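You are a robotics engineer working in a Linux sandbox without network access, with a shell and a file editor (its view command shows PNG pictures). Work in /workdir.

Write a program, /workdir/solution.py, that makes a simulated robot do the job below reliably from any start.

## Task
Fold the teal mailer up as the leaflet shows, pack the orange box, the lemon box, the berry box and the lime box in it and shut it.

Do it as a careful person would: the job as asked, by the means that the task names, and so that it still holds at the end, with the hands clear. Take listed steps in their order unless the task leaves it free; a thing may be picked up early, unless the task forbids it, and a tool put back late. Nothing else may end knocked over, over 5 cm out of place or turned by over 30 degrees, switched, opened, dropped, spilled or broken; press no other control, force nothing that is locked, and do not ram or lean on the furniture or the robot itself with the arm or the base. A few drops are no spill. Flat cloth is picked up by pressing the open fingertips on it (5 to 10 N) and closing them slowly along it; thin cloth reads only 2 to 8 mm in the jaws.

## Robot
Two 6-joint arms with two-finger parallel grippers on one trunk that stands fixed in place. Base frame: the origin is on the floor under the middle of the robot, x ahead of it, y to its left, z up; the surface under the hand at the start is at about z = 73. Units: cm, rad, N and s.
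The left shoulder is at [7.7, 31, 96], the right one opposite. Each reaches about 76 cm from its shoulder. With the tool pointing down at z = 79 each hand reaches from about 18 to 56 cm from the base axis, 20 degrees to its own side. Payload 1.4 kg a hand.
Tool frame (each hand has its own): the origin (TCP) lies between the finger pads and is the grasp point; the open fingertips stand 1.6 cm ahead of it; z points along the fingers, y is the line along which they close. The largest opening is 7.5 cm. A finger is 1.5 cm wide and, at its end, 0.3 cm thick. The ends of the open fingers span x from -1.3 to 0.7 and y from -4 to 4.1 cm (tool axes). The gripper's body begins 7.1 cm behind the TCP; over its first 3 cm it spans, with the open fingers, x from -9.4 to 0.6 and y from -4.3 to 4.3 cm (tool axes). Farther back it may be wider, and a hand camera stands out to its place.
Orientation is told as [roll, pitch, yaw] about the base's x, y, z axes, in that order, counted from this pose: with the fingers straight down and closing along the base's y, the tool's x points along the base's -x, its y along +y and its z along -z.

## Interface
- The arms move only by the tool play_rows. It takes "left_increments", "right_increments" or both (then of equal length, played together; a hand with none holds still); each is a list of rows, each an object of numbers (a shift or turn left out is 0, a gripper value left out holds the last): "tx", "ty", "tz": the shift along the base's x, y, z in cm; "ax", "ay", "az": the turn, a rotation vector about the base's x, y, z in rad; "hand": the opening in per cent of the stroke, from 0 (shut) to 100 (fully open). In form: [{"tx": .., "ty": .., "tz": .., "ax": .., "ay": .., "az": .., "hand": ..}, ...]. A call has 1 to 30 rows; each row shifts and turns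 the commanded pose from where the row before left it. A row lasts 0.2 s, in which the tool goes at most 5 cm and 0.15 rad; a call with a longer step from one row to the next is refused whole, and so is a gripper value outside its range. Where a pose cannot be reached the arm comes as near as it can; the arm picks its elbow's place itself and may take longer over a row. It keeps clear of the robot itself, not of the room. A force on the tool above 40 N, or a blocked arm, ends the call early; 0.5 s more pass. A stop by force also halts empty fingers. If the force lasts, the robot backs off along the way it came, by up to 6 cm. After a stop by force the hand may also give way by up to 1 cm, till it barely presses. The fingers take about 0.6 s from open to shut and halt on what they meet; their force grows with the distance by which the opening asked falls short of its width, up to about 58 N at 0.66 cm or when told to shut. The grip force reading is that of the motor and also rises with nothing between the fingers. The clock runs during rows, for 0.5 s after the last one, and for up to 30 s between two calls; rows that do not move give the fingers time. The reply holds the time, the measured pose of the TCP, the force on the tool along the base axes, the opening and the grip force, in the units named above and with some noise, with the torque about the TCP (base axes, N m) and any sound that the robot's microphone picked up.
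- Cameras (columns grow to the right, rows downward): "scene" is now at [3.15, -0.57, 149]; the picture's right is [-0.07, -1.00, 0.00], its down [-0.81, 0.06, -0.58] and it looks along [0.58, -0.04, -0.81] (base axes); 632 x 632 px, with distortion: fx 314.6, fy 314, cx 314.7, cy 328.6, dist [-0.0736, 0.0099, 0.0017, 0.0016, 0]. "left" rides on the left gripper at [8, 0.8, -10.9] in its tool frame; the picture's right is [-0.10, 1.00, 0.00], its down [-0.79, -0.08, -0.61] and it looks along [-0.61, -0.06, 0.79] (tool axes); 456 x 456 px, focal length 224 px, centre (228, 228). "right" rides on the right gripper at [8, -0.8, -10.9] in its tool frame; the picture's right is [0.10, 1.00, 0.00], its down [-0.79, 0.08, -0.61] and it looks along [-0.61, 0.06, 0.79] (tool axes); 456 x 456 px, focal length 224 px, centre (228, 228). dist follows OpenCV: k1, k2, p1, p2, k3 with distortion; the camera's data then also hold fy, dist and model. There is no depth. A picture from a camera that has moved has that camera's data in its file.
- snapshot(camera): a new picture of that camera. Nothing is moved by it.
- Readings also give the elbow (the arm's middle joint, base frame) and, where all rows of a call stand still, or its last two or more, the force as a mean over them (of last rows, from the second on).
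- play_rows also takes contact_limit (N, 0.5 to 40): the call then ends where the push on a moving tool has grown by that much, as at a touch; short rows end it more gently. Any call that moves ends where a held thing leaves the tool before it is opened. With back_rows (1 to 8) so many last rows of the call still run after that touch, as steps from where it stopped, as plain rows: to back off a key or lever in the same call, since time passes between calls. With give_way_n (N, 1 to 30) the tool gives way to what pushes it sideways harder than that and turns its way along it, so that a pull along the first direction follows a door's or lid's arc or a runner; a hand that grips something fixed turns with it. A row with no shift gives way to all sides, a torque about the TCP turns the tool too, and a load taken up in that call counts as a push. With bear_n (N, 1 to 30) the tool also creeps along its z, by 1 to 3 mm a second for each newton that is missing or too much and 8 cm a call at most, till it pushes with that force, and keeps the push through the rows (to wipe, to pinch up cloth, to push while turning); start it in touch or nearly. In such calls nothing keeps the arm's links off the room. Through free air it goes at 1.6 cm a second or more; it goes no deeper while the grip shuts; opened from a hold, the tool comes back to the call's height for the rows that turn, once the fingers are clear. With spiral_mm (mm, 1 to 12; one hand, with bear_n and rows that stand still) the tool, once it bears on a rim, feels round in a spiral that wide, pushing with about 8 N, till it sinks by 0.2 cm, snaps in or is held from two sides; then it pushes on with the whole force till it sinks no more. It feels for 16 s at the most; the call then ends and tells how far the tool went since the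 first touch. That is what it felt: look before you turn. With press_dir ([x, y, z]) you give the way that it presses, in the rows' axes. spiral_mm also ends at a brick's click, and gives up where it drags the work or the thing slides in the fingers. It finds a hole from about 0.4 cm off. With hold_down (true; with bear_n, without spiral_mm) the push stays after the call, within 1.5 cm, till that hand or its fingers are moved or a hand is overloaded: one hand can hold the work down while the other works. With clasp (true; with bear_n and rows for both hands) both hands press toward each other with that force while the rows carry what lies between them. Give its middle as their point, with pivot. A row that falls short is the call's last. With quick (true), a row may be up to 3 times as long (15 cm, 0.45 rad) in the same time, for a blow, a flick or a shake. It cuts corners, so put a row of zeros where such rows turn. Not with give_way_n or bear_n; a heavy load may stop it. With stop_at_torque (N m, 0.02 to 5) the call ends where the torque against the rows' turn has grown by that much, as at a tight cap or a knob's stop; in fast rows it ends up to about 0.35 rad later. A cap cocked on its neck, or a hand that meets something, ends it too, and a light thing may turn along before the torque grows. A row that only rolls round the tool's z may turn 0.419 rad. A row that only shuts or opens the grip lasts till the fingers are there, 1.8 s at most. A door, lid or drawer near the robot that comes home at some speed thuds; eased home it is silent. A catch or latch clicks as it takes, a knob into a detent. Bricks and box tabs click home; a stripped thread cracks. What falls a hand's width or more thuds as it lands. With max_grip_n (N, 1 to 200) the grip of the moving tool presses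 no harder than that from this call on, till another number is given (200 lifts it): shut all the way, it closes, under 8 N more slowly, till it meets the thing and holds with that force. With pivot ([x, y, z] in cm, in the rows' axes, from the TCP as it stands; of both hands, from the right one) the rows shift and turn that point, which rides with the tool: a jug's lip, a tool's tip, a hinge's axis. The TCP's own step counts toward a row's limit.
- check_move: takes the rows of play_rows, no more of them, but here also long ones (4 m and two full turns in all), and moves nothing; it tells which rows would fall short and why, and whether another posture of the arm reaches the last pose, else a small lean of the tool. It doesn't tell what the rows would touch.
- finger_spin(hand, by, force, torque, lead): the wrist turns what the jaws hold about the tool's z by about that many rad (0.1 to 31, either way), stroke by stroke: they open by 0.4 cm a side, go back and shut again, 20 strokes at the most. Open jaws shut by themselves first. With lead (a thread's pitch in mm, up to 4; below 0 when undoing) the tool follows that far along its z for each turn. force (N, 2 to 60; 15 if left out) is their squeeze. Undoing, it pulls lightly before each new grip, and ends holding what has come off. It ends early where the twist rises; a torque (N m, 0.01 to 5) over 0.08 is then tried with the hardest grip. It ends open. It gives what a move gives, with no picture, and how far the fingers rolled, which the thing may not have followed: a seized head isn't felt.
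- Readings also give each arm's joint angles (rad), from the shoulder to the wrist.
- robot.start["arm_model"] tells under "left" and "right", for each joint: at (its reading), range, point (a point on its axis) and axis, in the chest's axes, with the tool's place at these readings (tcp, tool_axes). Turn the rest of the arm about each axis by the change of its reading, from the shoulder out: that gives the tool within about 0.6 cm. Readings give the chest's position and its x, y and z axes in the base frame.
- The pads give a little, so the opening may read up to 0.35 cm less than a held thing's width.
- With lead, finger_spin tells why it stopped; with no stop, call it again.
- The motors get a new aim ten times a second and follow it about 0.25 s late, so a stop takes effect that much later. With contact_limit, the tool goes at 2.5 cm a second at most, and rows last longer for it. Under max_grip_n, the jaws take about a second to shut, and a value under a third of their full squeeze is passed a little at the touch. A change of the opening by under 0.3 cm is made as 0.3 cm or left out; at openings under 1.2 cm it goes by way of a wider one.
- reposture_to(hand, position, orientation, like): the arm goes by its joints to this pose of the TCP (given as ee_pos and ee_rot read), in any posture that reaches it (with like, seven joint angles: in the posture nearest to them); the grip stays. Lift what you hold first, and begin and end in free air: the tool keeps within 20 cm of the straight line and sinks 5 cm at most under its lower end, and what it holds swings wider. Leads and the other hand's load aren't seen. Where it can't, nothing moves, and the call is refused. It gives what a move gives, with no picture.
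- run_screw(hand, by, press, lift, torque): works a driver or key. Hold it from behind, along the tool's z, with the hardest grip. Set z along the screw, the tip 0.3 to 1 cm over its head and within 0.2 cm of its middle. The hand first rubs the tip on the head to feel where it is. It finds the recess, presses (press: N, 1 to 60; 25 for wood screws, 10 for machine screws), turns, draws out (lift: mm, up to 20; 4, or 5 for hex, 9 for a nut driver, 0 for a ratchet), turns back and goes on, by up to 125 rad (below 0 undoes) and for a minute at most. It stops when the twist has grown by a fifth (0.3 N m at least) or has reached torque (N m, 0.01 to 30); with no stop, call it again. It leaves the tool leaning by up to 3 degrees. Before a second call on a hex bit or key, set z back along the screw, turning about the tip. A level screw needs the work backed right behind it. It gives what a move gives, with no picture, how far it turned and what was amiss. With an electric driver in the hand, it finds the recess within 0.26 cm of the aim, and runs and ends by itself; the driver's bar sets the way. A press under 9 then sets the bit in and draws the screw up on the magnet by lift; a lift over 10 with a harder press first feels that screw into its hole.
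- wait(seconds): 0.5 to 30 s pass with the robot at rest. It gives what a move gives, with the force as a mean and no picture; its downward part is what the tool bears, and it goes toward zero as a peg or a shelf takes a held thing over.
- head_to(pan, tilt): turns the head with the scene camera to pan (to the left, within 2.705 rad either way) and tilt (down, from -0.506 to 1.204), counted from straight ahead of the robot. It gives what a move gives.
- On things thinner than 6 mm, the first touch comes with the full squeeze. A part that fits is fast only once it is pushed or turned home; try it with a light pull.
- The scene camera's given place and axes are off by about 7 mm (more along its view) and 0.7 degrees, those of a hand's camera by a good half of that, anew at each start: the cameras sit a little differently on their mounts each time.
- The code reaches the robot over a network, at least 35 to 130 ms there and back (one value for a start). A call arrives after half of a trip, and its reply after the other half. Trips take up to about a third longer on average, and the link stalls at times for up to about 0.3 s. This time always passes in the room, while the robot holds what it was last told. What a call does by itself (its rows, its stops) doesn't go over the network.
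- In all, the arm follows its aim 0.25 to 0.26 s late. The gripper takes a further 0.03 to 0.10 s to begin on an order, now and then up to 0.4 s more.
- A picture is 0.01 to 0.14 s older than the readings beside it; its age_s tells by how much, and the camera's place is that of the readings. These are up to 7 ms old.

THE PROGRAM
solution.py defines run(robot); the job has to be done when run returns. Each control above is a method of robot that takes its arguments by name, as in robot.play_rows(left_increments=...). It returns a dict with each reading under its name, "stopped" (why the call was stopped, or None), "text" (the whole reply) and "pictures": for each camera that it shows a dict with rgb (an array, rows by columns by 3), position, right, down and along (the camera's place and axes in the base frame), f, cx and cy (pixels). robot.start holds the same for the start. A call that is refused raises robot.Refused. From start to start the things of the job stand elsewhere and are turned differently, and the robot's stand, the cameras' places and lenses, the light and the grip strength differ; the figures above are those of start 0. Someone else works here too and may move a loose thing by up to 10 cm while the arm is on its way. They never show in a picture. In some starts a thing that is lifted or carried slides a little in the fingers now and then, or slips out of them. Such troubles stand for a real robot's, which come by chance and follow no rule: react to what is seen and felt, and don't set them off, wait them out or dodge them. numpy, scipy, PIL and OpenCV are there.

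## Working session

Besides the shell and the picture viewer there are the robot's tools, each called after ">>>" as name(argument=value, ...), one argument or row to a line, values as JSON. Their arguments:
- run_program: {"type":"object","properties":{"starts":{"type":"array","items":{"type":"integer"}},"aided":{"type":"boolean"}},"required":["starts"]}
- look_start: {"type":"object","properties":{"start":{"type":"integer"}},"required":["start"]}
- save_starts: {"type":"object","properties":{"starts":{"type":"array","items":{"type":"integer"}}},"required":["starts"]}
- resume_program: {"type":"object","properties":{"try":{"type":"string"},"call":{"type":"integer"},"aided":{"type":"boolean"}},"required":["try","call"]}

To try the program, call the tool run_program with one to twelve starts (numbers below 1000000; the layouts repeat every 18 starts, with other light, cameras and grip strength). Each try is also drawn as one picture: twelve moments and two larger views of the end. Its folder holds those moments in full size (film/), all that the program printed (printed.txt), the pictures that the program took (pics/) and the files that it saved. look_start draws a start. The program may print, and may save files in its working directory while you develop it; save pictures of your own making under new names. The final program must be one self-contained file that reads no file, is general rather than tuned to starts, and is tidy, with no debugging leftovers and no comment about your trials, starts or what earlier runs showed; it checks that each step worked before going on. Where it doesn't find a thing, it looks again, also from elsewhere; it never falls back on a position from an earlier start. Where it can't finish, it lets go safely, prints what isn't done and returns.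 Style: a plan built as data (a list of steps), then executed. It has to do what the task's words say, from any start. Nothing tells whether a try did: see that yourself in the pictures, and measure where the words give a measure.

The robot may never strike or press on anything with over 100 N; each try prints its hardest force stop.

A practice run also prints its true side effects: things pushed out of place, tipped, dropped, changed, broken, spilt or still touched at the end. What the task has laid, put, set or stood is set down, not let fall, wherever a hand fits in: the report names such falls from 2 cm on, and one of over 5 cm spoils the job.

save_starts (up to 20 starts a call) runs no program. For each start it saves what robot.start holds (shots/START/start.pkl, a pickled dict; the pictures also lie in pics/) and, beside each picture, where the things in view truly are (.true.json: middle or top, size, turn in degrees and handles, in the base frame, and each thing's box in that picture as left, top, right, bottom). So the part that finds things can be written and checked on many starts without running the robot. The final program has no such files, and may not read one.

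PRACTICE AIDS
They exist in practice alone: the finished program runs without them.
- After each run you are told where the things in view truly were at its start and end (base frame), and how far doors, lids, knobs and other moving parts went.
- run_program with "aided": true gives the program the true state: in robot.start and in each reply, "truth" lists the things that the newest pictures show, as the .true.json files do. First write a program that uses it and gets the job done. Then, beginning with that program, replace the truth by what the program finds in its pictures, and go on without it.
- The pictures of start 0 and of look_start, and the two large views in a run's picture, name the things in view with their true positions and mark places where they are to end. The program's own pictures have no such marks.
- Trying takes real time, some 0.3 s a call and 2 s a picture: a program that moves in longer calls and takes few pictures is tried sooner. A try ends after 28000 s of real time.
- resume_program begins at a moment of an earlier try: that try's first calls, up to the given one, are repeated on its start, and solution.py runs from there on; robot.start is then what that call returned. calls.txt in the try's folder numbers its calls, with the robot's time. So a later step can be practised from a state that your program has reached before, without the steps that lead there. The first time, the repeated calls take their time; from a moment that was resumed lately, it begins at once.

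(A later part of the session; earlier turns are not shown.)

```bash
cd /workdir; cat src/e_job.py | head -420
```

```text
# ---------------------------------------------------------------- poses at the mailer

OTHER = {"left": "right", "right": "left"}
EAR_STANDS = 74                         # least angle of an ear that a side can be rolled over
FOLLOW = 0.8                            # share of the fingers' way that a blank dragged by them goes
GAP = 7.8                               # between the open fingertips

# Where a hand holds the card down: spot (u, v), stance, opening, force.
ON_FLOOR_FRONT = ((6, -2), (0, 38, 5, 90), 0, 15)
ON_FLOOR_BACK = ((6, 1.5), (0, 35, 12, 90), 0, 15)
ON_FLOOR_INSIDE = ((3.3, 0), (-90, 34, 16, 180), 0, 14)
ON_SIDE_FLAP = ((17.3, 0), (0, 38, 0, 90), STROKE, 22)

# Ways of a fingertip along a panel's outer face: crease angle, u, v, clearance, stance.
UNDER_LID = [(0, 8.6, 14.5, 0, -90, 0, 55, 180), (8, 7.8, 14.5, 0.3, -90, 0, 57, 180), (20, 6.5, 14.5, 0.9, -90, 0, 60, 180),
             (50, 5.5, 14, 1.0, -90, -5, 60, 180), (78, 5.3, 13.5, 0.4, -90, -8, 57, 180), (95, 5.3, 13, 0.3, -90, -5, 53, 180)]
BEHIND_BACK = [(62, 5, 11, 1.2, -90, -14, 60, 180), (90, 5, 11, 0.4, -90, -5, 55, 180),
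               (105, 5, 11, 0.3, -90, -3, 51, 180), (125, 5, 11, 0.2, -90, 0, 45, 180), (151, 5, 11, 0.1, -90, 10, 35, 180)]
BEHIND_FRONT = [(15, 5, -8.8, 1.05, 0, 40, 31, 90), (35, 5, -8.9, 0.65, 0, 40, 35, 90), (55, 5, -8.9, 0.15, 0, 38, 36, 90),
                (95, 5, -8.9, 0.1, 0, 35, 25, 90), (130, 5, -8.6, 0.1, 0, 35, 18, 90), (159, 5, -8.6, 0.1, 0, 35, 15, 90)]
BEHIND_EAR = {
    "back": [(-22, 11.6, 5.8, 0.5, 187, -31, 8, -90), (0, 11.6, 5.8, 0.4, 187, -31, 8, -90),
             (25, 11.6, 6.15, 0.4, 187, -31, -8, -90), (60, 11.4, 6.4, 0.3, 187, -29, -27, -90),
             (90, 11.3, 6.35, 0.3, 187, -27, -31, -90), (138, 11.3, 6.3, 0.4, 187, -24, -31, -90)],
    "front": [(-22, 11.6, -5.8, 0.5, 187, -24, 22, 90), (0, 11.6, -5.8, 0.4, 187, -24, 22, 90),
              (25, 11.5, -6.15, 0.4, 187, -24, 18, 90), (60, 11.2, -6.3, 0.3, 187, -24, 10, 90),
              (90, 10.9, -6.1, 0.3, 187, -24, 5, 90), (143, 10.9, -6.0, 0.4, 187, -24, 0, 90)]}
BEHIND_WALL = {"front": [(angle, 6, -8.6, 0.3, 0, 35, 20, 90) for angle in (55, 94)],
               "back": [(angle, 5.5, 8.9, 0.3, -90, -5, 55, 180) for angle in (55, 94)]}

# Rolling a side over: outer wall's angle, inner wall's angle to it, way along the inner wall, clearance,
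# pitch, lean, and room between the second finger and the outer wall (jaws shut where it is below 0).
# The finger bears close to the rim at first; farther out, only the inner wall's crease would give.
ROLL = [(3, 22, 1.9, 0.5, 0, 50, -9), (20, 30, 1.7, 0.35, 0, 50, -9), (50, 32, 1.4, 0.3, 8, 54, -9),
        (86, 32, 1.2, 0.2, 22, 48, -9), (87, 33, 1.2, 0.2, 24, 46, 1.3), (91, 65, 1.3, 0.1, 32, 38, 0.9),
        (91, 105, 1.7, 0.1, 38, 18, 0.3), (90, 125, 3.0, 0.1, 38, 3, 0), (90, 150, 3.9, 0.05, 38, 0, 0)]
ROUND_OUTER = [(0, 12, -1, 0.6, -90, 10, 55, 180), (45, 12, -1, 0.2, -90, 22, 50, 180), (70, 12.2, -1, 0.1, -90, 30, 40, 180),
               (90, 12.3, -1, 0.1, -90, 36, 28, 180)]

# Leading the tuck flap in: lid's angle, flap's angle, way along the flap, lean, force.
TUCK_IN = [(53, 72, 3, 5, 0.8), (53, 83, 3, 10, 1.3), (53, 95, 3.1, 17, 1.6), (53, 110, 3.2, 25, 1.7), (53, 126, 3.3, 32, 1.7),
           (58, 126, 3.3, 32, 1.7), (63, 124, 3.2, 32, 1.6), (68, 120, 2.9, 32, 1.5), (73, 114, 2.5, 32, 1.3)]


def stays(angle):
    """The angle that a crease springs back to from this one."""
    return 0.6 * (angle - 15)


def outside(mailer, side, panel, u, v, clear):
    """A point off a panel's outer face and the direction into that face, as the hand on that side sees them."""
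    rot, shift = mailer.frames()[panel]
    mirror = np.array([SIDES[side], 1, 1])
    point = mailer.local(rot @ (np.array([u, v, -clear]) * mirror) + shift)
    return point * mirror, rot[:, 2] @ mailer.axes * mirror


def arc(mailer, side, panel, keys, first, last, stiffness=0.0, gap=0):
    """Poses of a fingertip that follows a panel from one crease angle to another.

    It leans on the panel as hard as a crease of that stiffness (N cm per degree) pushes back.
    """
    keys, poses, (_, crease, axis, _) = np.array(keys, float), [], PANELS[panel]
    for angle in np.linspace(first, last, 2 + int(abs(last - first) / 5)):
        u, v, clear, *stance = (np.interp(angle, keys[:, 0], column) for column in keys.T[1:])
        point, inward = outside(mailer.but({panel: angle}), side, panel, u, v, clear)
        point[2] = max(point[2], 0.3)
        lever = np.linalg.norm(np.cross([SIDES[side] * u, v, 0] - crease, axis))
        push = stiffness * max(angle - max(mailer[panel], stays(angle)), 0) / lever
        poses.append(Stance(mailer, side, *stance).at(point, push * inward, abs(gap), 0.8, -gap / 2))
    return poses


def roll_pose(mailer, side, outer, fold, along, clear, pitch, lean, room):
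    """One finger on the inner side wall; the other one, once the jaws are open, outside the outer wall."""
    rim = np.clip(fold - 30, 3, 98)
    folded = mailer.but({f"{side} outer": outer, f"{side} rim": rim, f"{side} inner": fold - rim})
    point, inward = outside(folded, side, f"{side} inner", 13.76 + along, -1.0, clear)
    point[2] = max(point[2], 0.3)
    gap = 0 if room < 0 else (SIDE_U + 0.1 + room - point[0]) / np.cos(np.radians(lean))
    return Stance(mailer, side, -90, pitch, lean, 180).at(point, inward * min(3 / along, 0.3 + outer / 120 + rim / 20), gap, 0.7, -gap / 2)


def half_rolled(mailer, side):
    return mailer[f"{side} rim"] + mailer[f"{side} inner"] > 65 and not stands(mailer, side)


def flap_grip(mailer, side, panel, opening=0, pitch=45):
    """The jaws on both faces of a wing, or of the tuck flap."""
    upright = mailer.but({"back": 90, "lid": 0, panel: 0})
    u, height, pitch = (4.8, 16.66, 41) if panel == "tuck" else (LID_U + 2.1, 10.6, pitch)
    pose = Stance(upright, side, 0, pitch).at([u, HALF_V, height])
    (rot0, shift0), (rot, shift) = upright.frames()[panel], mailer.frames()[panel]
    return Pose(rot @ rot0.T @ (pose.tip - shift0) + shift, rot @ rot0.T @ pose.axes, opening=opening)


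def straddle(mailer, side, panel, spot, stance, clear=0.1, least=0.0, force=0.0):
    """One finger at a spot on the outer face of a wing or the tuck flap, the other one on the lid."""
    stance = Stance(mailer, side, *stance)
    if panel != "tuck":
        stance.corner = -stance.corner
    point, inward = outside(mailer, side, panel, *spot, clear)
    rot, shift = mailer.frames()["lid"]
    gap = ((shift - stance.origin - stance.frame @ point) @ rot[:, 2] - 0.1) / (stance.across @ rot[:, 2])
    gap = max(gap, least)
    return stance.at(point, force * inward, gap, 0.7, -gap / 2)


def over_wing(mailer, side, wing, lid, clear=0.15, least=0.0, force=0.0):
    folded, stance = mailer.but({f"{side} wing": wing, "lid": lid}), (20, 42, min(1.25 * lid, 52), 90)
    return straddle(folded, side, f"{side} wing", (LID_U + 2.7, 17.2 - lid / 60), stance, clear, least, force)


def over_tuck(mailer, lid, tuck, along, lean, force, clear=0.1):
    folded = mailer.but({"lid": lid, "tuck": tuck})
    return straddle(folded, "right", "tuck", (1.5, 19.47 + along), (0, 45, lean, 90), clear, 4.3 * (lid < 53), force)


def on_lid(mailer, lid, u, force=0.0):
    point, inward = outside(mailer.but({"lid": lid}), "left", "lid", u, 17.4, 0.15)
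    return Stance(mailer, "left", 0, 51).at(point, force * inward, 0, 0.6)


def on_side_wall(mailer, side, opening=0):
    return Stance(mailer, side, -90, 43).at([EAR_U, -1.8, 3.4], opening=opening)


def on_front_wall(mailer, side, opening=0):
    point, _ = outside(mailer, side, "front", 5, -8.4, 0)
    return Stance(mailer, side, 0, 45, 90 - mailer["front"], 90).at(point, opening=opening)


def box_grip(box, pitch):
    """The jaws across a box, the camera toward its x."""
    hand = box.axes @ tool_axes(0, pitch)
    return Pose(box.bottom + box.axes @ [0.4, 0, 0.8] - 0.55 * np.clip(pitch / 10, -1, 1) * hand[:, 0], hand)


# ---------------------------------------------------------------- folding

class Folder(Watcher):
    """Slides the mailer about and folds its creases."""

    def approach(self, paths, **options):
        """Swing hands to the first poses of their paths, go on to the last, and see that the mailer is still there."""
        held = bool(self.touching)
        self.rig.move_both({side: [path[0].swung()] for side, path in paths.items()}, **options)
        self.touching |= set(paths)
        self.rig.move_both({side: path[1:] for side, path in paths.items()})
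        self.rig.settle(*paths)
        if not held:
            self.confirm()

    def withdraw(self, *sides, opening=None):
        """Ease off, back the hands out along their fingers and take them to their lookouts."""
        goals = {side: self.rig.arms[side].goal for side in sides}
        self.rig.move_both({side: [goal.shifted(0, opening=opening)] * (3 if opening else 1)
                            + [goal.shifted(0.4 * UP), goal.shifted(0.4 * UP).backed(3), goal.shifted(2.5 * UP).backed(8)]
                            for side, goal in goals.items()})
        self.touching -= set(sides)
        self.look_out(*sides)

    @contextmanager
    def holding(self, side, spot, stance, opening, force):
        """Keep the card down with one hand."""
        stance, spot = Stance(self.mailer, side, *stance), np.r_[spot, 0.15]
        self.approach({side: [stance.at(spot + 3 * UP, opening=opening).backed(8), stance.at(spot + UP)]})
        self.rig.move(side, stance.at(spot, -2 * UP, pace=0.4), stance.at(spot, -force * UP))
        self.holder = side
        yield
        self.withdraw(side)

    def pinch(self, side, grip, force):
        """Shut the jaws on both faces of a wall or a flap."""
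        self.approach({side: [grip.backed(6), grip]})
        self.rig.move(side, *[grip.shifted(0, opening=0)] * 6, max_grip_n=force)

    @contextmanager
    def gripping(self, side):
        """Hold the mailer by a latched side wall."""
        self.pinch(side, on_side_wall(self.mailer, side, 3.2), 15)
        self.holder = side
        yield
        self.withdraw(side, opening=3)

    def stroke(self, ways, force=8):
        """Press shut fingertips on something flat and draw it along; ways holds points and axes for each hand."""
        ways = {side: [Pose(point - (0.55 * axes[:, 0] if axes[2, 0] < -0.1 else 0), axes, opening=0) for point in points]
                for side, (points, axes) in ways.items()}
        self.approach({side: [way[0].shifted(7 * UP, opening=0), way[0].shifted(UP)] for side, way in ways.items()})
        self.rig.move_together({side: (
            [way[0].shifted(0, -2 * UP, pace=0.4), way[0].shifted(0, -force * UP)],
            [b.shifted(0, force * (0.44 * unit(b.tip - a.tip) - UP), pace=1.0) for a, b in zip(way, way[1:])],
            [way[-1].shifted(0, -force * UP), way[-1], way[-1].shifted(7 * UP)]) for side, way in ways.items()})
        self.touching.clear()

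    def tow(self, place):
        """Take the mailer by its front wall and draw it to a place."""
        mailer, arms = self.mailer, self.rig.arms
        goal = mailer.but({key: place[key] for key in PLACE})
        side = max(SIDES, key=lambda side: (arms[side].reaches([on_front_wall(mailer, side)]), not half_rolled(mailer, side),
                                            SIDES[side] * wrap(mailer["yaw"] - goal["yaw"])))
        self.pinch(side, on_front_wall(mailer, side, 3.2), 20)
        self.rig.move(side, on_front_wall(goal, side).shifted(0, pace=0.7))
        self.rig.settle(side)
        self.withdraw(side, opening=3)
        return goal

    def nudge(self, place):
        """Slide the blank one stroke toward a place; it follows the fingers only in part."""
        mailer, goal, ways = self.mailer, next_stop(self.mailer, place), {}
        centre = mailer.place(CENTRE)
        swing, shift = wrap(goal["yaw"] - mailer["yaw"]), goal.place(CENTRE) - centre
        if mailer["back"] > 10:
            spots = {side: np.array([16.8 * sign, 0, 0.15]) for side, sign in SIDES.items()}
        elif np.linalg.norm(shift) > 4:
            side = "left" if (centre + shift / 2)[1] > 0 else "right"
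            near = mailer.local([34, -6 * SIDES[side], TABLE_Z] - shift) - CENTRE
            spots = {side: CENTRE + near * [1, 1, 0] * min(1, 5 / np.linalg.norm(near))}
        else:
            across = about(UP, -90 - mailer["yaw"] - swing / FOLLOW / 2)[:, 0]
            spots = {side: CENTRE + min(11, on_card(sign * across) - 1.5) * sign * across for side, sign in SIDES.items()}
        for side, spot in spots.items():
            way = [centre + t * shift + about(UP, t * swing) @ (mailer.place(spot) - centre) for t in np.linspace(0, 1 / FOLLOW, 7)]
            ways[side] = way, self.rig.arms[side].easy_axes(way) if mailer["back"] < 10 else Stance(mailer, side, 0, 38).axes
        self.stroke(ways)
        return goal

    def slide(self, name):
        """Take the mailer nearer to one of its working places; gives where it should have come to."""
        goal = (self.tow if self.mailer["front"] > 65 else self.nudge)(self.table.places[name])
        return {key: goal[key] for key in PLACE}

    def lift_edge(self, sides, panel, crease, way, length, least=8, target=45):
        """Raise a flat panel's edge: one finger stands on the card, the other one carries the edge round it.

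        crease is the point (u, v) of the crease to work at, way the direction (degrees) from there to the edge.
        """
        rig, first = self.rig, np.clip(self.mailer[panel], 0, 15)
        out, gap, press = about(UP, way)[:, 0], GAP - 0.8, 14
        behind = gap - length * np.cos(np.radians(first))
        anchor, rate = np.r_[crease, 0.1] - behind * out, length / (length + behind)

        def pose(roll, gap, force, share=0.0, opening=None, lift=0.0, pace=2.0):
            """The hand rolled about the standing finger; the other one takes a share of the force."""
            along = np.cos(np.radians(roll - 1.2)) * out + np.sin(np.radians(roll - 1.2)) * UP
            dip = max(pitch, np.interp(roll, (5, 25), (0, 28)))
            stance = Stance(self.mailer, "right", 0 if way % 180 else -90, dip, roll - 1.2, way)
            return stance.at(anchor + lift * UP + share * gap * along, -force * UP, opening, pace, out.sum() * gap * (share - 0.5))

        for pitch, side in itertools.product(range(least, 40, 4), sides):
            arm = rig.arms[side]
            if arm.reaches((pose(roll, GAP, 0, lift=lift) for roll in (0, 10, 20, 30) for lift in (0, 6)), 0.25):
                break
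        self.rest(OTHER[side])
        self.approach({side: [pose(0, GAP, 0, opening=STROKE, lift=6), pose(0, GAP, 0, lift=0.7)]}, max_grip_n=9)
        rig.move(side, pose(0, GAP, 2, 0.5, pace=0.3), pose(0, GAP, press / 2, 0.3), pose(0, GAP, press, 0.3))
        rig.move(side, *[pose(0, gap, press, 0.3, gap - 2.8)] * 7)
        for angles in np.array_split(np.arange(first + 3, target + 1, 3.0), 3):
            path = []
            for angle in angles:
                roll = rate * (angle - first)
                gap = behind * np.cos(np.radians(roll)) + length * np.cos(np.radians(angle - roll))
                path.append(pose(roll, gap, min(press + roll, 21), 0, gap - 2.8))
            rig.move(side, *path, holding=True)
            if arm.opening < gap - 2.2:
                break
        else:
            rig.wait(4)
        roll = min(roll, rate * max(stays(target) - first, 0))
        rig.move(side, pose(roll, gap, press), pose(roll, GAP, 6, 0, STROKE), pose(roll, GAP, 3), pose(roll, GAP, 0, lift=0.5),
                 pose(roll, GAP, 0, lift=4), pose(0, GAP, 0, lift=6))
        self.touching.clear()

    def sweep(self, side, panel, keys, stiffness, dwell, entry, mailer=None, gap=0):
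        """Push a panel past its place, let the crease set, and ease it back; entry lists offsets to come in by."""
        mailer, frame = mailer or self.mailer, Stance(self.mailer, side).frame
        top = keys[-1][0]
        way = arc(mailer, side, panel, keys, max(keys[0][0], mailer[panel] - 20), top, stiffness, gap)
        self.approach({side: [way[0].shifted(frame @ offset, opening=gap) for offset in entry]})
        self.rig.move(side, *way)
        self.rig.wait(dwell)
        same_spot = [(key[0], *keys[-1][1:3], *key[3:]) for key in keys]
        way = arc(mailer, side, panel, same_spot, top, max(keys[0][0], stays(top) - 8), 0, gap)
        self.rig.move(side, *way, *(way[-1].shifted(frame @ offset) for offset in entry[::-1]))

    def raise_back(self):
        """Slip a finger in under the raised wing and bring up the back wall by the lid."""
        rig, mailer, stance = self.rig, self.mailer, Stance(self.mailer, "right", -90, 0, 55, 180)
        with self.holding("left", *ON_FLOOR_FRONT):
            self.approach({"right": [stance.at([14.5, 14.5, 6], opening=0), stance.at([13.5, 14.5, 1])]})
            rig.move("right", stance.at([13.5, 14.5, 0.25], -UP, pace=0.4), stance.at([11, 14.5, 0.25], -UP, pace=0.6),
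                     *arc(mailer, "right", "back", UNDER_LID, 0, 95, 0.15))
            rig.wait(2)
            rig.move("right", *arc(mailer, "right", "back", UNDER_LID, 95, 40))
        with self.holding("left", *ON_SIDE_FLAP):
            rig.move("right", *arc(mailer, "right", "back", UNDER_LID[:-1] + BEHIND_BACK[2:], 40, 151, 0.15))
            rig.wait(10)
            way = arc(mailer, "right", "back", BEHIND_BACK, 151, 73)
            rig.move("right", *way, way[-1].shifted(mailer.axes @ [9, 0, 2]))
            self.look_out("right")

    def crease_back(self):
        with self.holding("left", *ON_SIDE_FLAP):
            self.sweep("right", "back", BEHIND_BACK, 0.15, 10, [(8.8, -0.3, 0.3), (4, 0.2, 0.2)])
            self.look_out("right")

    def crease_front(self):
        with self.holding("left", *ON_FLOOR_BACK):
            self.sweep("right", "front", BEHIND_FRONT, 0.15, 10, [(0, -1.4, 6), (0, -1.7, 0.1)], gap=4)
            self.look_out("right")

    def crease_ears(self, side):
        with self.holding(OTHER[side], *ON_FLOOR_INSIDE):
            for wall, out in (("back", 0.6), ("front", -1.0)):
                ear, entry = f"{side} {wall} ear", [(5.5, out, 6.5), (2.5, out, 1.5), (0, 0.7 * out, 0.2)]
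                if self.mailer[ear] < EAR_STANDS:
                    self.sweep(side, ear, BEHIND_EAR[wall], 0.045, 7, entry, self.mailer.but({wall: 84}))
            self.look_out(side)

    def right_walls(self):
        """Push the front and back wall upright again where they lean outward."""
        with self.holding("left", *ON_SIDE_FLAP):
            for wall, entry in (("back", [(9.5, 0, 3), (4, 0, 1)]), ("front", [(3, -2, 5), (0, 0, 1)])):
                self.sweep("right", wall, BEHIND_WALL[wall], 0.15, 3, entry)
                self.look_out("right")

    def take_flap(self, side, panel, **options):
        self.pinch(side, flap_grip(self.mailer, side, panel, 4, **options), 8)

    def flatten_wing(self):
        """Bend the raised wing back level with the lid, out of the side wall's way."""
        grips = [flap_grip(self.mailer.but({"right wing": angle, "back": back}), "right", "right wing", pitch=40)
                 for angle, back in ((0, 85), (-20, 88), (0, 86))]
        with self.holding("left", *ON_SIDE_FLAP):
            self.take_flap("right", "right wing", pitch=40)
            self.rig.move("right", *grips[:2])
            self.rig.wait(4)
            self.rig.move("right", grips[2])
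            self.withdraw("right", opening=3)

    def roll_side(self, side):
        """Roll a side wall up and over the ears, till the jaws stand astride it."""
        rig, mailer = self.rig, self.mailer
        low, keys = Stance(mailer, side, -90, 0, 50, 180), ROLL
        if half_rolled(mailer, side):
            way, keys = arc(mailer, side, f"{side} outer", ROUND_OUTER, mailer[f"{side} outer"] - 15, 90, 0.1, -7), ROLL[6:]
            self.approach({side: [way[0].shifted(6 * UP + 2 * low.frame[:, 0], opening=7), way[0]]}, max_grip_n=10)
            rig.move(side, *way, roll_pose(mailer, side, *keys[0]))
        else:
            self.approach({side: [low.at([21.5, -1, 6], opening=0), low.at([20.5, -1, 1])]}, max_grip_n=10)
            rig.move(side, low.at([20, -1, 0.3], -0.5 * UP, pace=0.4), low.at([17, -1, 0.3], -0.5 * UP, pace=0.6))
        for first, last in zip(keys, keys[1:]):
            between = [last] if first[-1] < 0 <= last[-1] else np.linspace(first, last, 6)[1:]
            rig.move(side, *(roll_pose(mailer, side, *key) for key in between))

    def latch_side(self, side):
        """Roll a side over, squeeze it flat at its foot and rub it down till its tabs click into the floor."""
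        rig, mailer, clicks = self.rig, self.mailer, self.rig.clicks
        stance, rubbed = Stance(mailer, side, -90, 38), side in self.rubbed

        def astride(height, down=0, opening=None, pace=0.3, inward=0.0):
            return stance.at([EAR_U - inward, 0.3, height], -down * UP, opening, pace)

        with self.holding(OTHER[side], *ON_FLOOR_INSIDE):
            if stands(mailer, side):
                self.rubbed.add(side)
                self.approach({side: [astride(5, opening=3.5).backed(6), astride(3, pace=2, inward=0.3)]})
            else:
                self.roll_side(side)
            rig.move(side, astride(0.2, 0, 2.6, 0.4, 0.75), astride(0.2, 3, None, 0.4, 0.75))
            height = np.clip(mailer.local(rig.arms[side].pose.tip)[2], -0.3, 0.6) + 0.65
            for grip in (7, 5.5, 8.5, 4.5):
                rig.move(side, astride(height, inward=0.75))
                rig.settle(side)
                rig.move(side, *[astride(height, -1, 0)] * 8, max_grip_n=26)
                rig.move(side, *[astride(height, 0, 0)] * 6, max_grip_n=grip)
                with suppress(Trouble):
                    rig.move(side, *[astride(height, 21)] * 5)
                rig.move(side, astride(height - 0.5), *[astride(height - 0.5, opening=2.4, inward=0.6)] * 2)
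                if rig.clicks > clicks:
                    break
            if rig.clicks > clicks or rubbed:
                self.clicked.add(side)
            rig.move(side, astride(3, pace=1), astride(3).backed(7))
        self.touching.clear()

    def crease_wing(self, side):
        """Fold a wing in, first by its faces, then squeezed toward the lid."""
        rig, mailer, wing = self.rig, self.mailer, f"{side} wing"
        angle, lid, aside = mailer[wing], mailer["lid"], mailer.axes[:, 0] * 5 * SIDES[side] + UP
        with self.gripping(OTHER[side]):
            if angle < 45:
                self.take_flap(side, wing)
                rig.move(side, *(flap_grip(mailer.but({wing: angle}), side, wing) for angle in np.linspace(angle, 100, 8)[1:]))
                rig.wait(3)
                rig.move(side, *(flap_grip(mailer.but({wing: angle}), side, wing) for angle in (80, 60)))
                self.withdraw(side, opening=3)
                angle = 55
            first, last = (over_wing(mailer, side, angle, lid, 0.9, 4.6) for angle in (angle - 5, 80))
            self.approach({side: [first.shifted(aside, opening=first.opening), first]}, max_grip_n=6)
            rig.move(side, *(over_wing(mailer, side, angle, lid, 0.1, 4.6 * (angle < 108), 1.5) for angle in np.linspace(angle, 148, 14)))
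            rig.wait(7)
            rig.move(side, *(over_wing(mailer, side, angle, lid, 0.1, 4.6 * (angle < 108)) for angle in (130, 110, 95)), last, last.shifted(aside))
            self.look_out(side)

    def crease_tuck(self):
        rig, mailer = self.rig, self.mailer

        def grips(first, last):
            return [flap_grip(mailer.but({"lid": lid, "tuck": tuck}), "right", "tuck") for lid, tuck in np.linspace(first, last, 10)]

        with self.gripping("left"):
            self.take_flap("right", "tuck")
            rig.move("right", *grips((mailer["lid"], mailer["tuck"]), (-58, 130)))
            rig.wait(8)
            rig.move("right", *grips((-58, 130), (2, 70)))
            self.withdraw("right", opening=3)
```

```bash
cd /workdir; sed -n 420,490p src/e_job.py; cat src/f_pack.py
```

```text
            self.withdraw("right", opening=3)

    def lower_lid(self):
        """Keep both wings in and bring the lid down till they are between the side walls."""
        rig, mailer, lid = self.rig, self.mailer, self.mailer["lid"]
        aside = {side: mailer.axes[:, 0] * 5 * sign + UP for side, sign in SIDES.items()}
        first = {side: over_wing(mailer, side, 76, lid, 0.6, 4.4) for side in SIDES}
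        self.approach({side: [pose.shifted(aside[side], opening=pose.opening), pose] for side, pose in first.items()})
        rig.move_both({side: [over_wing(mailer, side, 94, lid, 0.1, 4.4, 0.5),
                              *(over_wing(mailer, side, 94, angle, 0.1, 0, 0.5) for angle in np.linspace(lid, 58, 10)[1:])]
                       for side in SIDES})
        rig.wait(3)
        last = {side: over_wing(mailer, side, 84, 36, 0.6, 4) for side in SIDES}
        rig.move_both({side: [over_wing(mailer, side, 88, 48, 0.3, 3.5), pose, pose.shifted(aside[side])] for side, pose in last.items()})
        self.touching.clear()

    def tuck_in(self):
        """With one hand behind the mailer, bend the tuck flap back and lead it down behind the front wall."""
        rig, mailer = self.rig, self.mailer
        lid, stop = mailer["lid"], Stance(mailer, "left", -90, 0, 60, 180)
        behind = [stop.at([10, 7.5, 7], opening=0), stop.at([4, 7, 2.4]), stop.at([-2, 6.8, 2])]
        self.approach({"left": behind})
        rig.move("left", stop.at([-2, 5.7, 2], pace=0.5))
        first = over_tuck(mailer, lid, 68, 3, 5, 0, 0.6)
        self.approach({"right": [first.shifted(mailer.axes @ [5, 0, 6], opening=first.opening), first.shifted(3 * UP), first]})
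        rig.move("right", *(over_tuck(mailer, angle, 70, 3, 5, 0.5) for angle in np.linspace(lid, 52, 5)))
        rig.follow("right", [over_tuck(mailer, *key) for key in TUCK_IN])
        taking = on_lid(mailer, 66, 4.5)
        rig.move("left", behind[-1], stop.at([0, 7.2, 6]), taking.shifted(4 * UP), taking, on_lid(mailer, 74, 4.5, 1.5))
        pose = over_tuck(mailer, 72, 103, 2.2, 32, 0)
        rig.move("right", pose.shifted(0, opening=pose.opening + 0.5))
        self.withdraw("right")
        self.press_on(74, 4.5)

    def press_on(self, lid, u):
        """Go on pressing the lid till it is shut."""
        mailer = self.mailer
        self.rig.move("left", *(on_lid(mailer, max(angle, lid), u, force) for angle, force in ((76, 1.5), (83, 2), (90, 4), (90, 6))))
        self.rig.wait(5)
        self.rig.move("left", on_lid(mailer, 90, u), on_lid(mailer, 90, u).shifted(7 * UP))
        self.touching.clear()

    def press_lid(self):
        mailer = self.mailer
        first = on_lid(mailer, mailer["lid"] - 8, 0)
        self.approach({"left": [first.shifted(6 * UP, opening=0), first]})
        self.press_on(mailer["lid"], 0)


def on_card(direction):
    """How far the flat blank reaches from its middle in a direction."""
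    outlines = [outline[:, :2].astype(np.float32) for *_, outline in PANELS.values()]
    for reach in np.arange(5, 14, 0.5):
        point = tuple((CENTRE + reach * direction)[:2])
        if max(cv2.pointPolygonTest(outline, point, True) for outline in outlines) < -0.4:
            break
    return reach


def next_stop(mailer, final):
    """Where one stroke is to take the blank: toward its place first, then round."""
    swing, shift = np.clip(wrap(final["yaw"] - mailer["yaw"]), -35, 35), final.place(CENTRE) - mailer.place(CENTRE)
    if np.linalg.norm(shift) > 4 and mailer["back"] < 10:
        swing, shift = 0, shift * min(1, 10 / np.linalg.norm(shift))
    turned = mailer.but({"yaw": mailer["yaw"] + swing})
    x, y, _ = turned.origin + mailer.place(CENTRE) + shift - turned.place(CENTRE)
    return turned.but({"x": x, "y": y})


# ---------------------------------------------------------------- packing

PITCH = 37          # of a hand that sets a box into the mailer
CARRY = 2.8         # height at which a box travels over the table
HOVER = 6           # height from which a hand comes down on a box
WING_ROOM = 5.6     # a packed box farther than this from the middle is in a wing's way

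# For each box in turn: its place along the mailer, the place where it comes down, its tilt, and its drop,
# which keeps the finger clear of its neighbour.
BERTHS = [(-5.05, -4.6, -13, 0), (-1.8, 0.2, 0, 1.1), (1.4, 3.1, 0, 1.1), (4.85, 5.45, 13, 0.9)]


class Grip(namedtuple("Grip", "side pitch twist")):
    """A way to take a box; jaws that are twisted against it turn it as they shut."""

    def on(self, box):
        return box_grip(Box(box.bottom, box.axes @ about(UP, self.twist)), self.pitch)


def area(mailer, us, vs):
    return mailer.place([(us[0], vs[0], 0), (us[1], vs[0], 0), (us[1], vs[1], 0), (us[0], vs[1], 0)])


class Packer(Folder):
    """Moves the boxes: out of the way while the mailer is folded, then into it."""

    def __init__(self, robot):
        super().__init__(robot)
        self.row, self.packed, self.carrying = [], (), None

    def busy_cells(self):
        """The part of the table that the mailer and the hands working on it still need."""
        first, flat, upright = self.table.places.values()
        mailer, polygons = self.mailer, [area(upright, (-25.5, 25.5), (-5, 6)), area(upright, (-19, 19), (-11, 11))]
        if mailer["right outer"] > 45:
            return self.table.cover([area(mailer, (-15, 15), (-20, 10))], 0)
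        if mailer["back"] < 45:
            polygons += [area(place, (-21, 21), (-11, 25)) for place in (first, flat)] + [area(flat, (0, 25.5), (8, 26))]
        way = [mailer]
        while mailer["back"] < 45 and offset(way[-1], first) > 0.1:
            goal = next_stop(way[-1], first)
            steps = [goal["x"] - way[-1]["x"], goal["y"] - way[-1]["y"], goal["yaw"] - way[-1]["yaw"]]
            way += [way[-1].moved(PLACE, np.multiply(steps, share)) for share in (0.25, 0.5, 0.75, 1)]
        return self.table.cover(polygons, 0) | self.table.cover([o for stop in way for o in stop.outlines().values()], 2)

    def allows(self, grip, box):
        pose = grip.on(box)
        return self.table.has_room(pose) and self.rig.arms[grip.side].reaches([pose, pose.shifted(HOVER * UP)])

    def grips(self, box, pitches=(PITCH,), twists=(0,)):
        """The grips by which a box can be taken, best first."""
        sides = sorted(SIDES, key=lambda side: SIDES[side] * box.bottom[1])
        grips = (Grip(side, pitch, twist + half) for side, twist, pitch, half in itertools.product(sides, twists, pitches, (0, 180)))
        return (grip for grip in grips if self.allows(grip, box))

    def in_the_way(self):
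        busy = self.busy_cells()
        return [name for name, box in self.boxes.items() if name not in self.packed and (
            (self.table.cover([footprint(box, (-0.6, -0.6))], 0) & busy).any()
            or len(self.latched) == 2 and not any(self.grips(box)))]

    def parking_for(self, name):
        """A grip on a box and the pose that sets it on a free spot from which it can be packed later, or None."""
        box, middle = self.boxes[name], self.table.places["upright"]["y"]
        others = [footprint(other, (1, 2.5)) for key, other in self.boxes.items() if key != name and key not in self.packed]
        free = self.table.top & ~self.busy_cells() & ~self.table.cover(others, 0)
        spots = [Box(np.array([x, middle + sign * u, TABLE_Z]), about(UP, 180))
                 for x in np.arange(38, 60, 1.0) for u in np.arange(22, 37, 1.0) for sign in (-1, 1)]
        spots = [spot for spot in spots if free[self.table.cover([footprint(spot, (0.7, 0.7))], 0)].all()]
        spots.sort(key=lambda spot: spot.bottom[0] + abs(spot.bottom[1]) - 40 * (spot.bottom[1] * box.bottom[1] > 0))
        grips = list(itertools.islice(self.grips(box, (PITCH, 24, 12, 44, 0, -22), (0, 15, -15, 30, -30)), 6))
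        for spot in spots[:150]:
            for grip, half in itertools.product(grips, (0, 180)):
                if self.allows(grip._replace(twist=half), spot) and any(self.grips(spot)):
                    return grip, grip._replace(twist=half).on(spot)
        return None

    def find_boxes(self):
        """Find the boxes on the table; for those that do not show, look with the hands' cameras too."""
        self.rest(*SIDES)
        self.boxes = find_boxes(self.rig.look("scene"))
        for (x, y), side in itertools.product(((34, 26), (44, 12), (30, 38)), SIDES):
            if all(name in self.boxes or name in self.packed for name in BOXES):
                return
            self.rig.move(side, Pose([x, -y * SIDES[side], 98], tool_axes(180, 15), pace=None))
            self.boxes = find_boxes(self.rig.look("scene")) | find_boxes(self.rig.look(side)) | self.boxes
            self.rest(side)

    def look_close(self, name, side, pose):
        """Find a box with a hand's camera, from above a pose at the box."""
        self.rig.move(side, self.lookout(side), pose.shifted(HOVER * UP, opening=STROKE, pace=None))
        view = self.rig.look(side)
        box, score = fit_lying(view, colour_maps(view), name, self.boxes[name], 1.6)
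        if score < BOX_SHOWS:
            raise Trouble(f"the {name} box is not where it was")
        return box

    def draw_near(self, name):
        """Draw a box that no hand can grip toward the robot with a fingertip."""
        top = self.boxes[name].bottom + BOX[2] * UP
        side = "left" if top[1] > 0 else "right"
        shift = self.table.places["upright"].place([26 * SIDES[side], 1, BOX[2]]) - top
        way = np.outer(np.linspace(0, np.clip(np.linalg.norm(shift), 3, 9), 4), unit(shift))
        axes = self.rig.arms[side].easy_axes(top + way)
        top = self.look_close(name, side, Pose(top, axes)).bottom + BOX[2] * UP
        self.stroke({side: (top + way, axes)}, 5)

    def take(self, name, grip):
        """Look at a box from close by, grip it and lift it."""
        rig, side = self.rig, grip.side
        pose = grip.on(self.look_close(name, side, grip.on(self.boxes[name])))
        rig.move(side, pose.shifted(2.5 * UP, opening=5.6 + abs(wrap(grip.twist, 180)) / 17))
        rig.settle(side)
        rig.move(side, pose.shifted(0, pace=1.0))
        rig.settle(side)
        rig.move(side, *[pose.shifted(0, opening=0)] * 8, max_grip_n=15)
        self.carrying = side
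        self.check_hold()
        rig.move(side, pose.shifted(CARRY * UP), holding=True)

    def check_hold(self):
        if abs(self.rig.arms[self.carrying].opening - BOX[1] + 0.1) > 0.4:
            self.carrying = None
            raise Trouble("the box is not in the jaws")

    def release(self, side, pose, opening, *way):
        self.rig.move(side, *[pose.shifted(0, opening=opening)] * 3, *way)
        self.carrying = None

    def park(self):
        """Move one of the boxes that are in the way."""
        names = self.in_the_way()
        for name in names:
            found = self.parking_for(name)
            if found:
                return self.move_box(name, *found)
        return self.draw_near(names[0])

    def move_box(self, name, grip, put):
        rig, side = self.rig, grip.side
        self.take(name, grip)
        rig.move(side, *level_way(rig.arms[side], put.shifted(CARRY * UP)), holding=True)
        rig.settle(side)
        rig.move(side, put.shifted(0, -UP, pace=0.6), holding=True)
        self.release(side, put, 5, put.shifted(HOVER * UP))

    def hold_on(self, name, side, box):
        """How a box that should be in this place sits in the jaws: its bottom and axes in the tool's frame."""
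        view, hand = self.rig.look(OTHER[side]), self.rig.arms[side].pose
        seen, score = fit_box(view, colour_maps(view), name, lambda x: Box(
            box.bottom + box.axes @ [x[0], 0, x[1]], box.axes @ about([0, 1, 0], x[2])), [1.5, 1, 15])
        box = seen if score > 0.18 else box
        return (box.bottom - hand.tip) @ hand.axes, hand.axes.T @ box.axes

    def pack(self, name):
        """Take a box, bring it down into the mailer beside the row of packed ones, and close the row up with it."""
        if name not in self.boxes:
            raise Trouble(f"the {name} box does not show")
        rig, mailer, grip = self.rig, self.mailer, next(self.grips(self.boxes[name]))
        side, (u, entry, tilt, drop) = grip.side, BERTHS[len(self.row)]
        arm, sign, edge = rig.arms[side], SIDES[side], np.sign(tilt) * BOX[1] / 2
        held = Grip(side, PITCH, 0).on(Box(np.zeros(3), np.eye(3)))
        offset, attitude = -held.tip @ held.axes, held.axes.T

        def over(u, v, height, pace=2.0):
            axes = mailer.axes @ about([0, 1, 0], -tilt) @ about(UP, -90)
            bottom, hand = mailer.place([u - edge, v + 0.2, CARD + height]) + edge * axes[:, 1], axes @ attitude.T
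            return Pose(bottom - hand @ offset, hand, pace=pace)

        self.take(name, grip)
        self.look_out(OTHER[side])
        rig.move(side, *level_way(arm, over(19 * sign, -1.5, CARRY)), over(14 * sign, -1.5, 6.4), over(entry, -1, 6.4, 3), holding=True)
        self.check_hold()
        mailer = refit_place(rig.look(side), mailer)
        offset, attitude = self.hold_on(name, side, Box(arm.pose.tip + arm.pose.axes @ offset, arm.pose.axes @ attitude))
        rig.move(side, over(entry, 0, 5.5), over(entry, 0, 2.4), holding=True)
        rig.settle(side)
        rig.move(side, over(entry, 0, 1.1, 0.5), over(u, 0, 1.1, 0.4), holding=True)
        rig.settle(side)
        rig.move(side, over(u, 0, drop, 0.4), holding=True)
        self.release(side, over(u, 0, drop), 3.7, over(u - tilt / 28, 0, drop + 2.5, 1), over(u - tilt / 28, -2, drop + 7))

    def look_inside(self):
        """See how the boxes lie in the mailer; they have been packed in their order."""
        self.row = boxes_in(self.scene, self.mailer)[:len(BOXES)]
        self.packed = BOXES[:len(self.row)]

    def stray(self):
        """The packed box that leaves too little room for a wing or the next box, and where it belongs; or None."""
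        if self.row and self.row[0] < -WING_ROOM:
            return self.row[0], BERTHS[0][0] + 0.2
        if self.row and self.row[-1] > (WING_ROOM if len(self.row) == len(BOXES) else BERTHS[len(self.row)][1] - BOX[1] - 0.4):
            return self.row[-1], BERTHS[len(self.row) - 1][0]
        return None

    def close_row(self):
        """Draw a packed box to its place with a fingertip on its top."""
        first, last = self.stray()
        side = "left" if first + last < 0 else "right"
        first, last = np.array([first, last + 0.3 * np.sign(last - first)]) * SIDES[side] + 0.7 * (abs(first) < 3.5)
        stance, top = Stance(self.mailer, side, -90, PITCH, np.interp(min(first, last), (1, 5), (28, 4)), 180), CARD + BOX[2]
        with self.gripping(OTHER[side]):
            self.approach({side: [stance.at([first, 0.2, 5], opening=0).backed(6), stance.at([first, 0.2, top + 1])]})
            self.rig.move(side, stance.at([first, 0.2, top], -4 * UP, pace=0.4))
            self.rig.follow(side, [stance.at([u, 0.2, top], -4 * UP, pace=0.4) for u in np.linspace(first, last, 4)[1:]])
            self.withdraw(side)


def offset(mailer, place):
    """How far a mailer is from a place, counting three degrees as a centimetre."""
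    return max(abs(mailer["x"] - place["x"]), abs(mailer["y"] - place["y"]), abs(wrap(mailer["yaw"] - place["yaw"])) / 3)


def level_way(arm, last):
    """Poses on to one at about the same height, turning the way round that the arm's joints allow."""
    first, start, end = arm.goal, arm.wanted, arm.reach(last)
    poses = [arm.pose_at(start + share * (end - start)) for share in np.linspace(0, 1, 7)[1:]]
    for pose, share in zip(poses, np.linspace(0, 1, 7)[1:]):
        heading = [np.degrees(np.arctan2(p.axes[1, 1], p.axes[0, 1])) for p in (first, pose, last)]
        ends = [Pose(p.tip, about(UP, heading[1] - yaw) @ p.axes) for p, yaw in ((first, heading[0]), (last, heading[2]))]
        level = ends[0].toward(ends[1], share)
        pose.tip, pose.axes, pose.pace = level.tip, level.axes, 3.0
    return poses
```

```bash
cd /workdir; cat src/g_plan.py src/d_watch.py src/d_cal.py; cat dev/mk.sh; ls dev src
```

```text
# ---------------------------------------------------------------- the plan

class Job(Packer):
    def let_go(self):
        """Set down what is carried, open the jaws and take the hands away."""
        rig = self.rig
        if self.carrying and rig.arms[self.carrying].opening > 1:
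            rig.lower(self.carrying)
        for side in sorted(SIDES, key=lambda side: side == self.holder):
            if side in self.touching or rig.arms[side].pose.tip[2] < TABLE_Z + 12:
                rig.free(side)
        for side in SIDES:
            rig.aim_anew(side)
        self.touching.clear()
        self.carrying = self.holder = None


# action: a method of Job and its arguments; done: a test of the job and the number of tries made;
# expected: the crease angles that the action should leave, None if it leaves the mailer alone;
# needs: steps that must be done before each try; then: what to look at after each try, besides the mailer.
Step = namedtuple("Step", "title action done expected needs tries then", defaults=(None, (), 4, ()))


def at_least(limits, ease):
    """A test that creases stand at these angles or beyond; it asks a little less after each further try."""
    return lambda job, tried: all(job.mailer[name] >= low - ease * max(tried - 1, 0) for name, low in limits.items())


def survey(count):
    return Step("survey the table", (Job.survey,), lambda job, _: len(job.sightings) >= count)


def slide(place, slack=1.3):
    return Step("slide the mailer to its place", (Job.slide, place),
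                lambda job, tried: offset(job.mailer, job.table.places[place]) < slack + tried / 10, {}, (CLEAR,), 14)


def fold(title, action, limits, expected, needs=(), tries=4, ease=2):
    return Step(title, action, at_least(limits, ease), expected, needs, tries)


CLEAR = Step("move the boxes aside", (Job.park,), lambda job, _: not job.in_the_way(), None, (), 12, (Job.find_boxes,))
ROW = Step("close up the packed boxes", (Job.close_row,), lambda job, tried: tried > 2 or not job.stray(), {}, (), 4, (Job.look_inside,))
WALLS = Step("set the walls upright", (Job.right_walls,), lambda job, tried: job.latched or tried, {"front": 86, "back": 84})


def ears(side, slack=0):
    names = [f"{side} {wall} ear" for wall in ("front", "back")]
    stand = at_least(dict.fromkeys(names, EAR_STANDS - slack), 2)
    return Step(f"fold the {side} ears in", (Job.crease_ears, side),
                lambda job, tried: job.mailer[f"{side} outer"] > 20 or stand(job, tried),
                dict.fromkeys(names, 88) | {"front": 85, "back": 85}, (slide("upright"),))


def side_wall(side):
    inner, rim, outer = (f"{side} {part}" for part in ("inner", "rim", "outer"))
    lift = Step(f"lift the {side} side's edge", (Job.lift_edge, [side], inner, (13.5 * SIDES[side], -0.3), 90 - 90 * SIDES[side], 5.08, 32, 39),
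                lambda job, _: job.mailer[inner] + job.mailer[rim] + 2 * job.mailer[outer] > 11, {inner: 8, rim: 8}, (), 8)
    return Step(f"roll the {side} side over and latch it", (Job.latch_side, side),
                lambda job, _: side in job.latched,
                {outer: 90, rim: 90, inner: 90}, (slide("upright"), ears(side, 8), lift, WALLS), 5)


PLAN = [
    survey(1),
    slide("first"),
    survey(2),
    CLEAR,
    fold("lift the front wall's edge", (Job.lift_edge, ["right"], "front", (3, -HALF_V), -90, 5.0),
         {"front": 15}, {"front": 18}, (slide("first", 2),), 10, 0.5),
    fold("lift the right wing's edge", (Job.lift_edge, ["right", "left"], "right wing", (LID_U, 15.8), 0, 4.12),
         {"right wing": 15}, {"right wing": 18}, (slide("flat", 2),), 10, 0.5),
    fold("raise the back wall", (Job.raise_back,), {"back": 52}, {"back": 85, "lid": 0, "right wing": 18}),
    fold("crease the back wall", (Job.crease_back,), {"back": 81}, {"back": 85, "lid": 0}),
    slide("upright"),
    fold("crease the front wall", (Job.crease_front,), {"front": 82}, {"front": 85}, (slide("upright"),)),
    ears("right"),
    ears("left"),
    Step("flatten the right wing", (Job.flatten_wing,), lambda job, _: job.mailer["right wing"] < 11, {"right wing": 3, "back": 84},
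         (slide("upright"),)),
    side_wall("right"),
    side_wall("left"),
    *(Step(f"pack the {name} box", (Job.pack, name), lambda job, _, name=name: name in job.packed, {},
           (slide("upright"), ROW, CLEAR), 6, (Job.look_inside, Job.find_boxes)) for name in BOXES),
    ROW,
    *(fold(f"fold the {side} wing in", (Job.crease_wing, side), {f"{side} wing": 78}, {f"{side} wing": 87, "lid": 0},
           (slide("upright"),)) for side in SIDES),
    fold("crease the tuck flap", (Job.crease_tuck,), {"tuck": 60}, {"tuck": 72, "lid": -10}, (slide("upright"),)),
    fold("lower the lid", (Job.lower_lid,), {"lid": 28}, {"lid": 35, "left wing": 88, "right wing": 88}, (slide("upright"),)),
    fold("lead the tuck flap in", (Job.tuck_in,), {"lid": 70, "tuck": 75}, {"lid": 91, "tuck": 88}),
    fold("press the lid shut", (Job.press_lid,), {"lid": 87}, {"lid": 91, "tuck": 88}),
]


def carry_out(job, step):
    """Do a step, and what it needs, until it is seen to be done."""
    for attempt in itertools.count():
        if step.done(job, attempt):
            return
        if attempt == step.tries:
            raise Trouble(f"could not {step.title}")
        for need in step.needs:
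            carry_out(job, need)
        action, *arguments = step.action
        more = {}
        try:
            more = action(job, *arguments) or {}
        except (Trouble, job.rig.robot.Refused) as trouble:
            print(f"{step.title}: {trouble}")
            job.let_go()
        if step.expected is not None:
            job.see(step.expected | more)
        for look in step.then:
            look(job)


def run(robot):
    job = Job(robot)
    for number, step in enumerate(PLAN):
        try:
            carry_out(job, step)
        except (Trouble, robot.Refused) as trouble:
            print(f"Stopped: {trouble}. Not done: {'; '.join(step.title for step in PLAN[number:])}.")
            break
    with suppress(Trouble, robot.Refused):
        job.rest(*SIDES)


# ---------------------------------------------------------------- keeping track of things

CENTRE = np.array([0.0, 6.0, 0.15])     # middle of the flat blank's upper face
SURVEY = [((0, 0, 17), (-90, 0, 0, 0)), ((10, 0, 12), (30, 20, 0, 0)), ((6, -2, 11), (-120, 0, 25, 180))]
FREE_GRIP = 30


def stands(mailer, side):
    """Whether a side wall stays up by itself, which it does only with its tabs in their slots."""
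    return mailer[f"{side} outer"] > 76


class Watcher:
    """Knows where the mailer, the boxes and the table are, and where the hands wait."""

    def __init__(self, robot):
        self.rig = Rig(robot)
        self.mailer = self.table = self.scene = self.holder = None
        self.boxes, self.sightings = {}, []
        self.touching, self.rubbed, self.clicked, self.latched = set(), set(), set(), set()

    def wait_at(self, poses):
        arms = self.rig.arms
        paths = {side: [pose] for side, pose in poses.items()
                 if arms[side].goal.rows_to(pose, 1) > 1 or arms[side].opening < STROKE - 0.5}
        if paths:
            self.rig.move_both(paths, max_grip_n=FREE_GRIP)
        for side in poses:
            if not arms[side].aim_known:
                self.rig.aim_anew(side)

    def rest(self, *sides):
        """Take hands out of the scene camera's view of the table."""
        self.wait_at({side: Pose([27, -41 * SIDES[side], 99], tool_axes(-135 * SIDES[side]), opening=STROKE, pace=None)
                      for side in sides})

    def lookout(self, side):
        """The pose from which a hand's camera sees the mailer end on."""
        return Stance(self.table.places["upright"], side, -15, 35).at([20, -3, 16], opening=STROKE, pace=None)

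    def look_out(self, *sides):
        self.wait_at({side: self.lookout(side) for side in sides})

    def survey(self):
        """Look at the flat blank from all round, and calibrate the arms and cameras on it."""
        rig = self.rig
        rig.take(rig.robot.head_to(pan=0, tilt=1.0))
        self.rest(*SIDES)
        self.scene = rig.look("scene")
        self.mailer, share = find_blank(self.scene)
        if share < 0.5:
            raise Trouble("the flat mailer does not show")
        x, y, _ = self.mailer.place(CENTRE)
        middle, views = Mailer({"x": np.clip(x - 6, 35, 41), "y": np.clip(y, -8, 8), "yaw": -90}), [self.scene]
        for side, arm in rig.arms.items():
            poses = [Stance(middle, side, *stance).at(point, opening=STROKE, pace=None) for point, stance in SURVEY]
            for pose in poses + ([self.lookout(side)] if self.table else []):
                if arm.solve(pose) is not None:
                    rig.move(side, pose)
                    views.append(rig.look(side))
            self.rest(side)
        self.confirm()
        self.mailer, _ = calibrate(rig, self.sightings + [[self.mailer, *views]])
        self.sightings.append([self.mailer, *views])
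        self.boxes = find_boxes(self.scene)
        self.table = self.table or Table(self.scene, self.mailer, self.boxes)

    def confirm(self):
        """Make sure that the mailer still lies where it was last seen."""
        teal = cv2.erode(np.uint8(self.scene.cyan > TEAL), np.ones((3, 3))) & self.scene.cover(self.mailer)
        if (teal & (self.rig.look("scene").yellow > WOOD)).sum() > 0.05 * teal.sum():
            raise Trouble("the mailer has moved")

    def see(self, expected):
        """Find the mailer anew, knowing which creases have been worked on and what they should have come to."""
        self.look_out(*SIDES)
        views = [self.rig.look(camera) for camera in ("scene", *SIDES)]
        fixed = [f"{side} {part}" for side in self.latched for part in ("outer", "rim", "inner", "front ear", "back ear")]
        fixed += ["front", "back"] * (len(self.latched) == 2)
        self.scene, self.mailer = views[0], fit_mailer(views, self.mailer, expected, dict.fromkeys(fixed, 90.0))
        standing = {side for side in SIDES if stands(self.mailer, side)}
        self.mailer = self.mailer.but({f"{side} {part}": 90.0 for side in standing for part in ("rim", "inner")})
        self.latched = standing & self.clicked


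FINGERTIPS = np.array([[0.5, -4.03, 1.6], [0.5, 4.03, 1.6]])      # open, tool frame


def fingertip_misses(views):
    """Where the open fingertips show in one hand's pictures, as a function of its camera's mount error."""
    view = copy.copy(views[0])
    bright = np.max([other.smooth.max(2) for other in views], 0)
    position, axes = view.position, view.axes = view.told
    found = []
    for tip in FINGERTIPS:
        column, row = view.project(tip).astype(int)
        patch = cv2.resize(bright[row - 20:row + 40, column - 30:column + 30], None, fx=4, fy=4)
        dark = np.percentile(patch, 3)
        mask = patch < dark + 0.4 * (np.percentile(patch[:120], 50) - dark)
        _, labels, stats, _ = cv2.connectedComponentsWithStats(mask.astype(np.uint8))
        rows, columns = np.nonzero(labels == 1 + stats[1:, cv2.CC_STAT_AREA].argmax())
        top = np.array([columns[rows < rows.min() + 8].mean(), rows.min()])
        found.append((top + 0.5) / 4 - 0.5 + [column - 30, row - 20])

    def misses(mount):
        view.position, view.axes = position + mount[:3], turn(mount[3:]) @ axes
        return (view.project(FINGERTIPS) - found).ravel()

    return misses


def calibrate(rig, sightings):
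    """Fit the arms' and cameras' errors to pictures of the flat blank; gives the blank's last place.

    Each sighting is a list of the blank's rough place and the views of it there.
    """
    arms, views = list(rig.arms.values()), [view for _, *views in sightings for view in views]
    tips = [fingertip_misses([view for view in views if view.camera == arm.side]) for arm in arms]
    per_arm = np.r_[[0.02] * 6, 0.8, 0.5, 0.4, 0.012, 0.012, [0.3] * 3, [0.006] * 3]
    spreads = np.r_[[0.6] * 3, [0.01] * 3, per_arm, per_arm, [3.0, 3.0, 5.0] * len(sightings)]

    def unpack(x):
        rig.errors = x[:40]
        for arm, errors in zip(arms, x[6:40].reshape(2, -1)):
            arm.true, arm.mount = arm.chain.adjusted(errors[:6], errors[6:9], errors[9:11]), errors[11:]
        for view in views:
            rig.place_camera(view)
        return [moved for (mailer, *seen), shift in zip(sightings, x[40:].reshape(-1, 3))
                for moved in [mailer.moved(PLACE, shift)] * len(seen)]

    def fingertips(_):
        return np.concatenate([4 * soften(misses(arm.mount), 1.5) for arm, misses in zip(arms, tips)])

    reaches = [8, 4, 2.5, 2] if rig.errors.any() else [24, 14, 8, 4, 2.5, 2]
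    x, misses = fit_outline(views, unpack, np.r_[rig.errors, np.zeros(len(spreads) - 40)], spreads, reaches, fingertips)
    return unpack(x)[-1], misses
#!/bin/sh
# mk.sh STOP [run_dir:step|cN ...] ; STOP = None, index, or -n for n steps on; extra code in $EXTRA
cd /workdir
cat src/[a-y]_*.py dev/rec.py dev/harness.py > solution.py
[ -n "$EXTRA" ] && cat $EXTRA >> solution.py
python3 - "$@" >> solution.py <<'P'
import sys,base64,glob,pickle,zlib
a=sys.argv; print('CHEAT=0'); print('STOP=',a[1]); C=[]
for x in a[2:]:
    r,k=x.split(':'); f=glob.glob(f'runs/{r}/ck{k}.pkl')[0]; b=open(f,'rb').read()
    C.append(base64.b64encode(b).decode()); print(f,'call',pickle.loads(zlib.decompress(b))['n'],file=sys.stderr)
print('CK=',repr(C))
P
python3 -m py_compile solution.py
dev:
an2.py
base.py
boxes.py
cal0.py
ck.py
crop.py
dbg.py
dims.py
dry.py
e1.py
e2.py
e3.py
e4.py
e5.py
e6.py
e7.py
ed.py
film.py
fit0.py
geo.py
harness.py
job.py
k.py
lab.py
layouts.py
lib0.py
mk.sh
off.py
park.py
peek.py
peek2.py
peek3.py
rec.py
show.py
sum.py
t_find.py
tab.py
tab2.py
util.py
x1.py
x10.py
x2.py
x3.py
x4.py
x5.py
x6.py
x7.py
x8.py
x9.py

src:
a_geom.py
b_vision.py
b_wstate.py
b_xboxes.py
c_robot.py
d_cal.py
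d_watch.py
e_job.py
f_pack.py
g_plan.py
```

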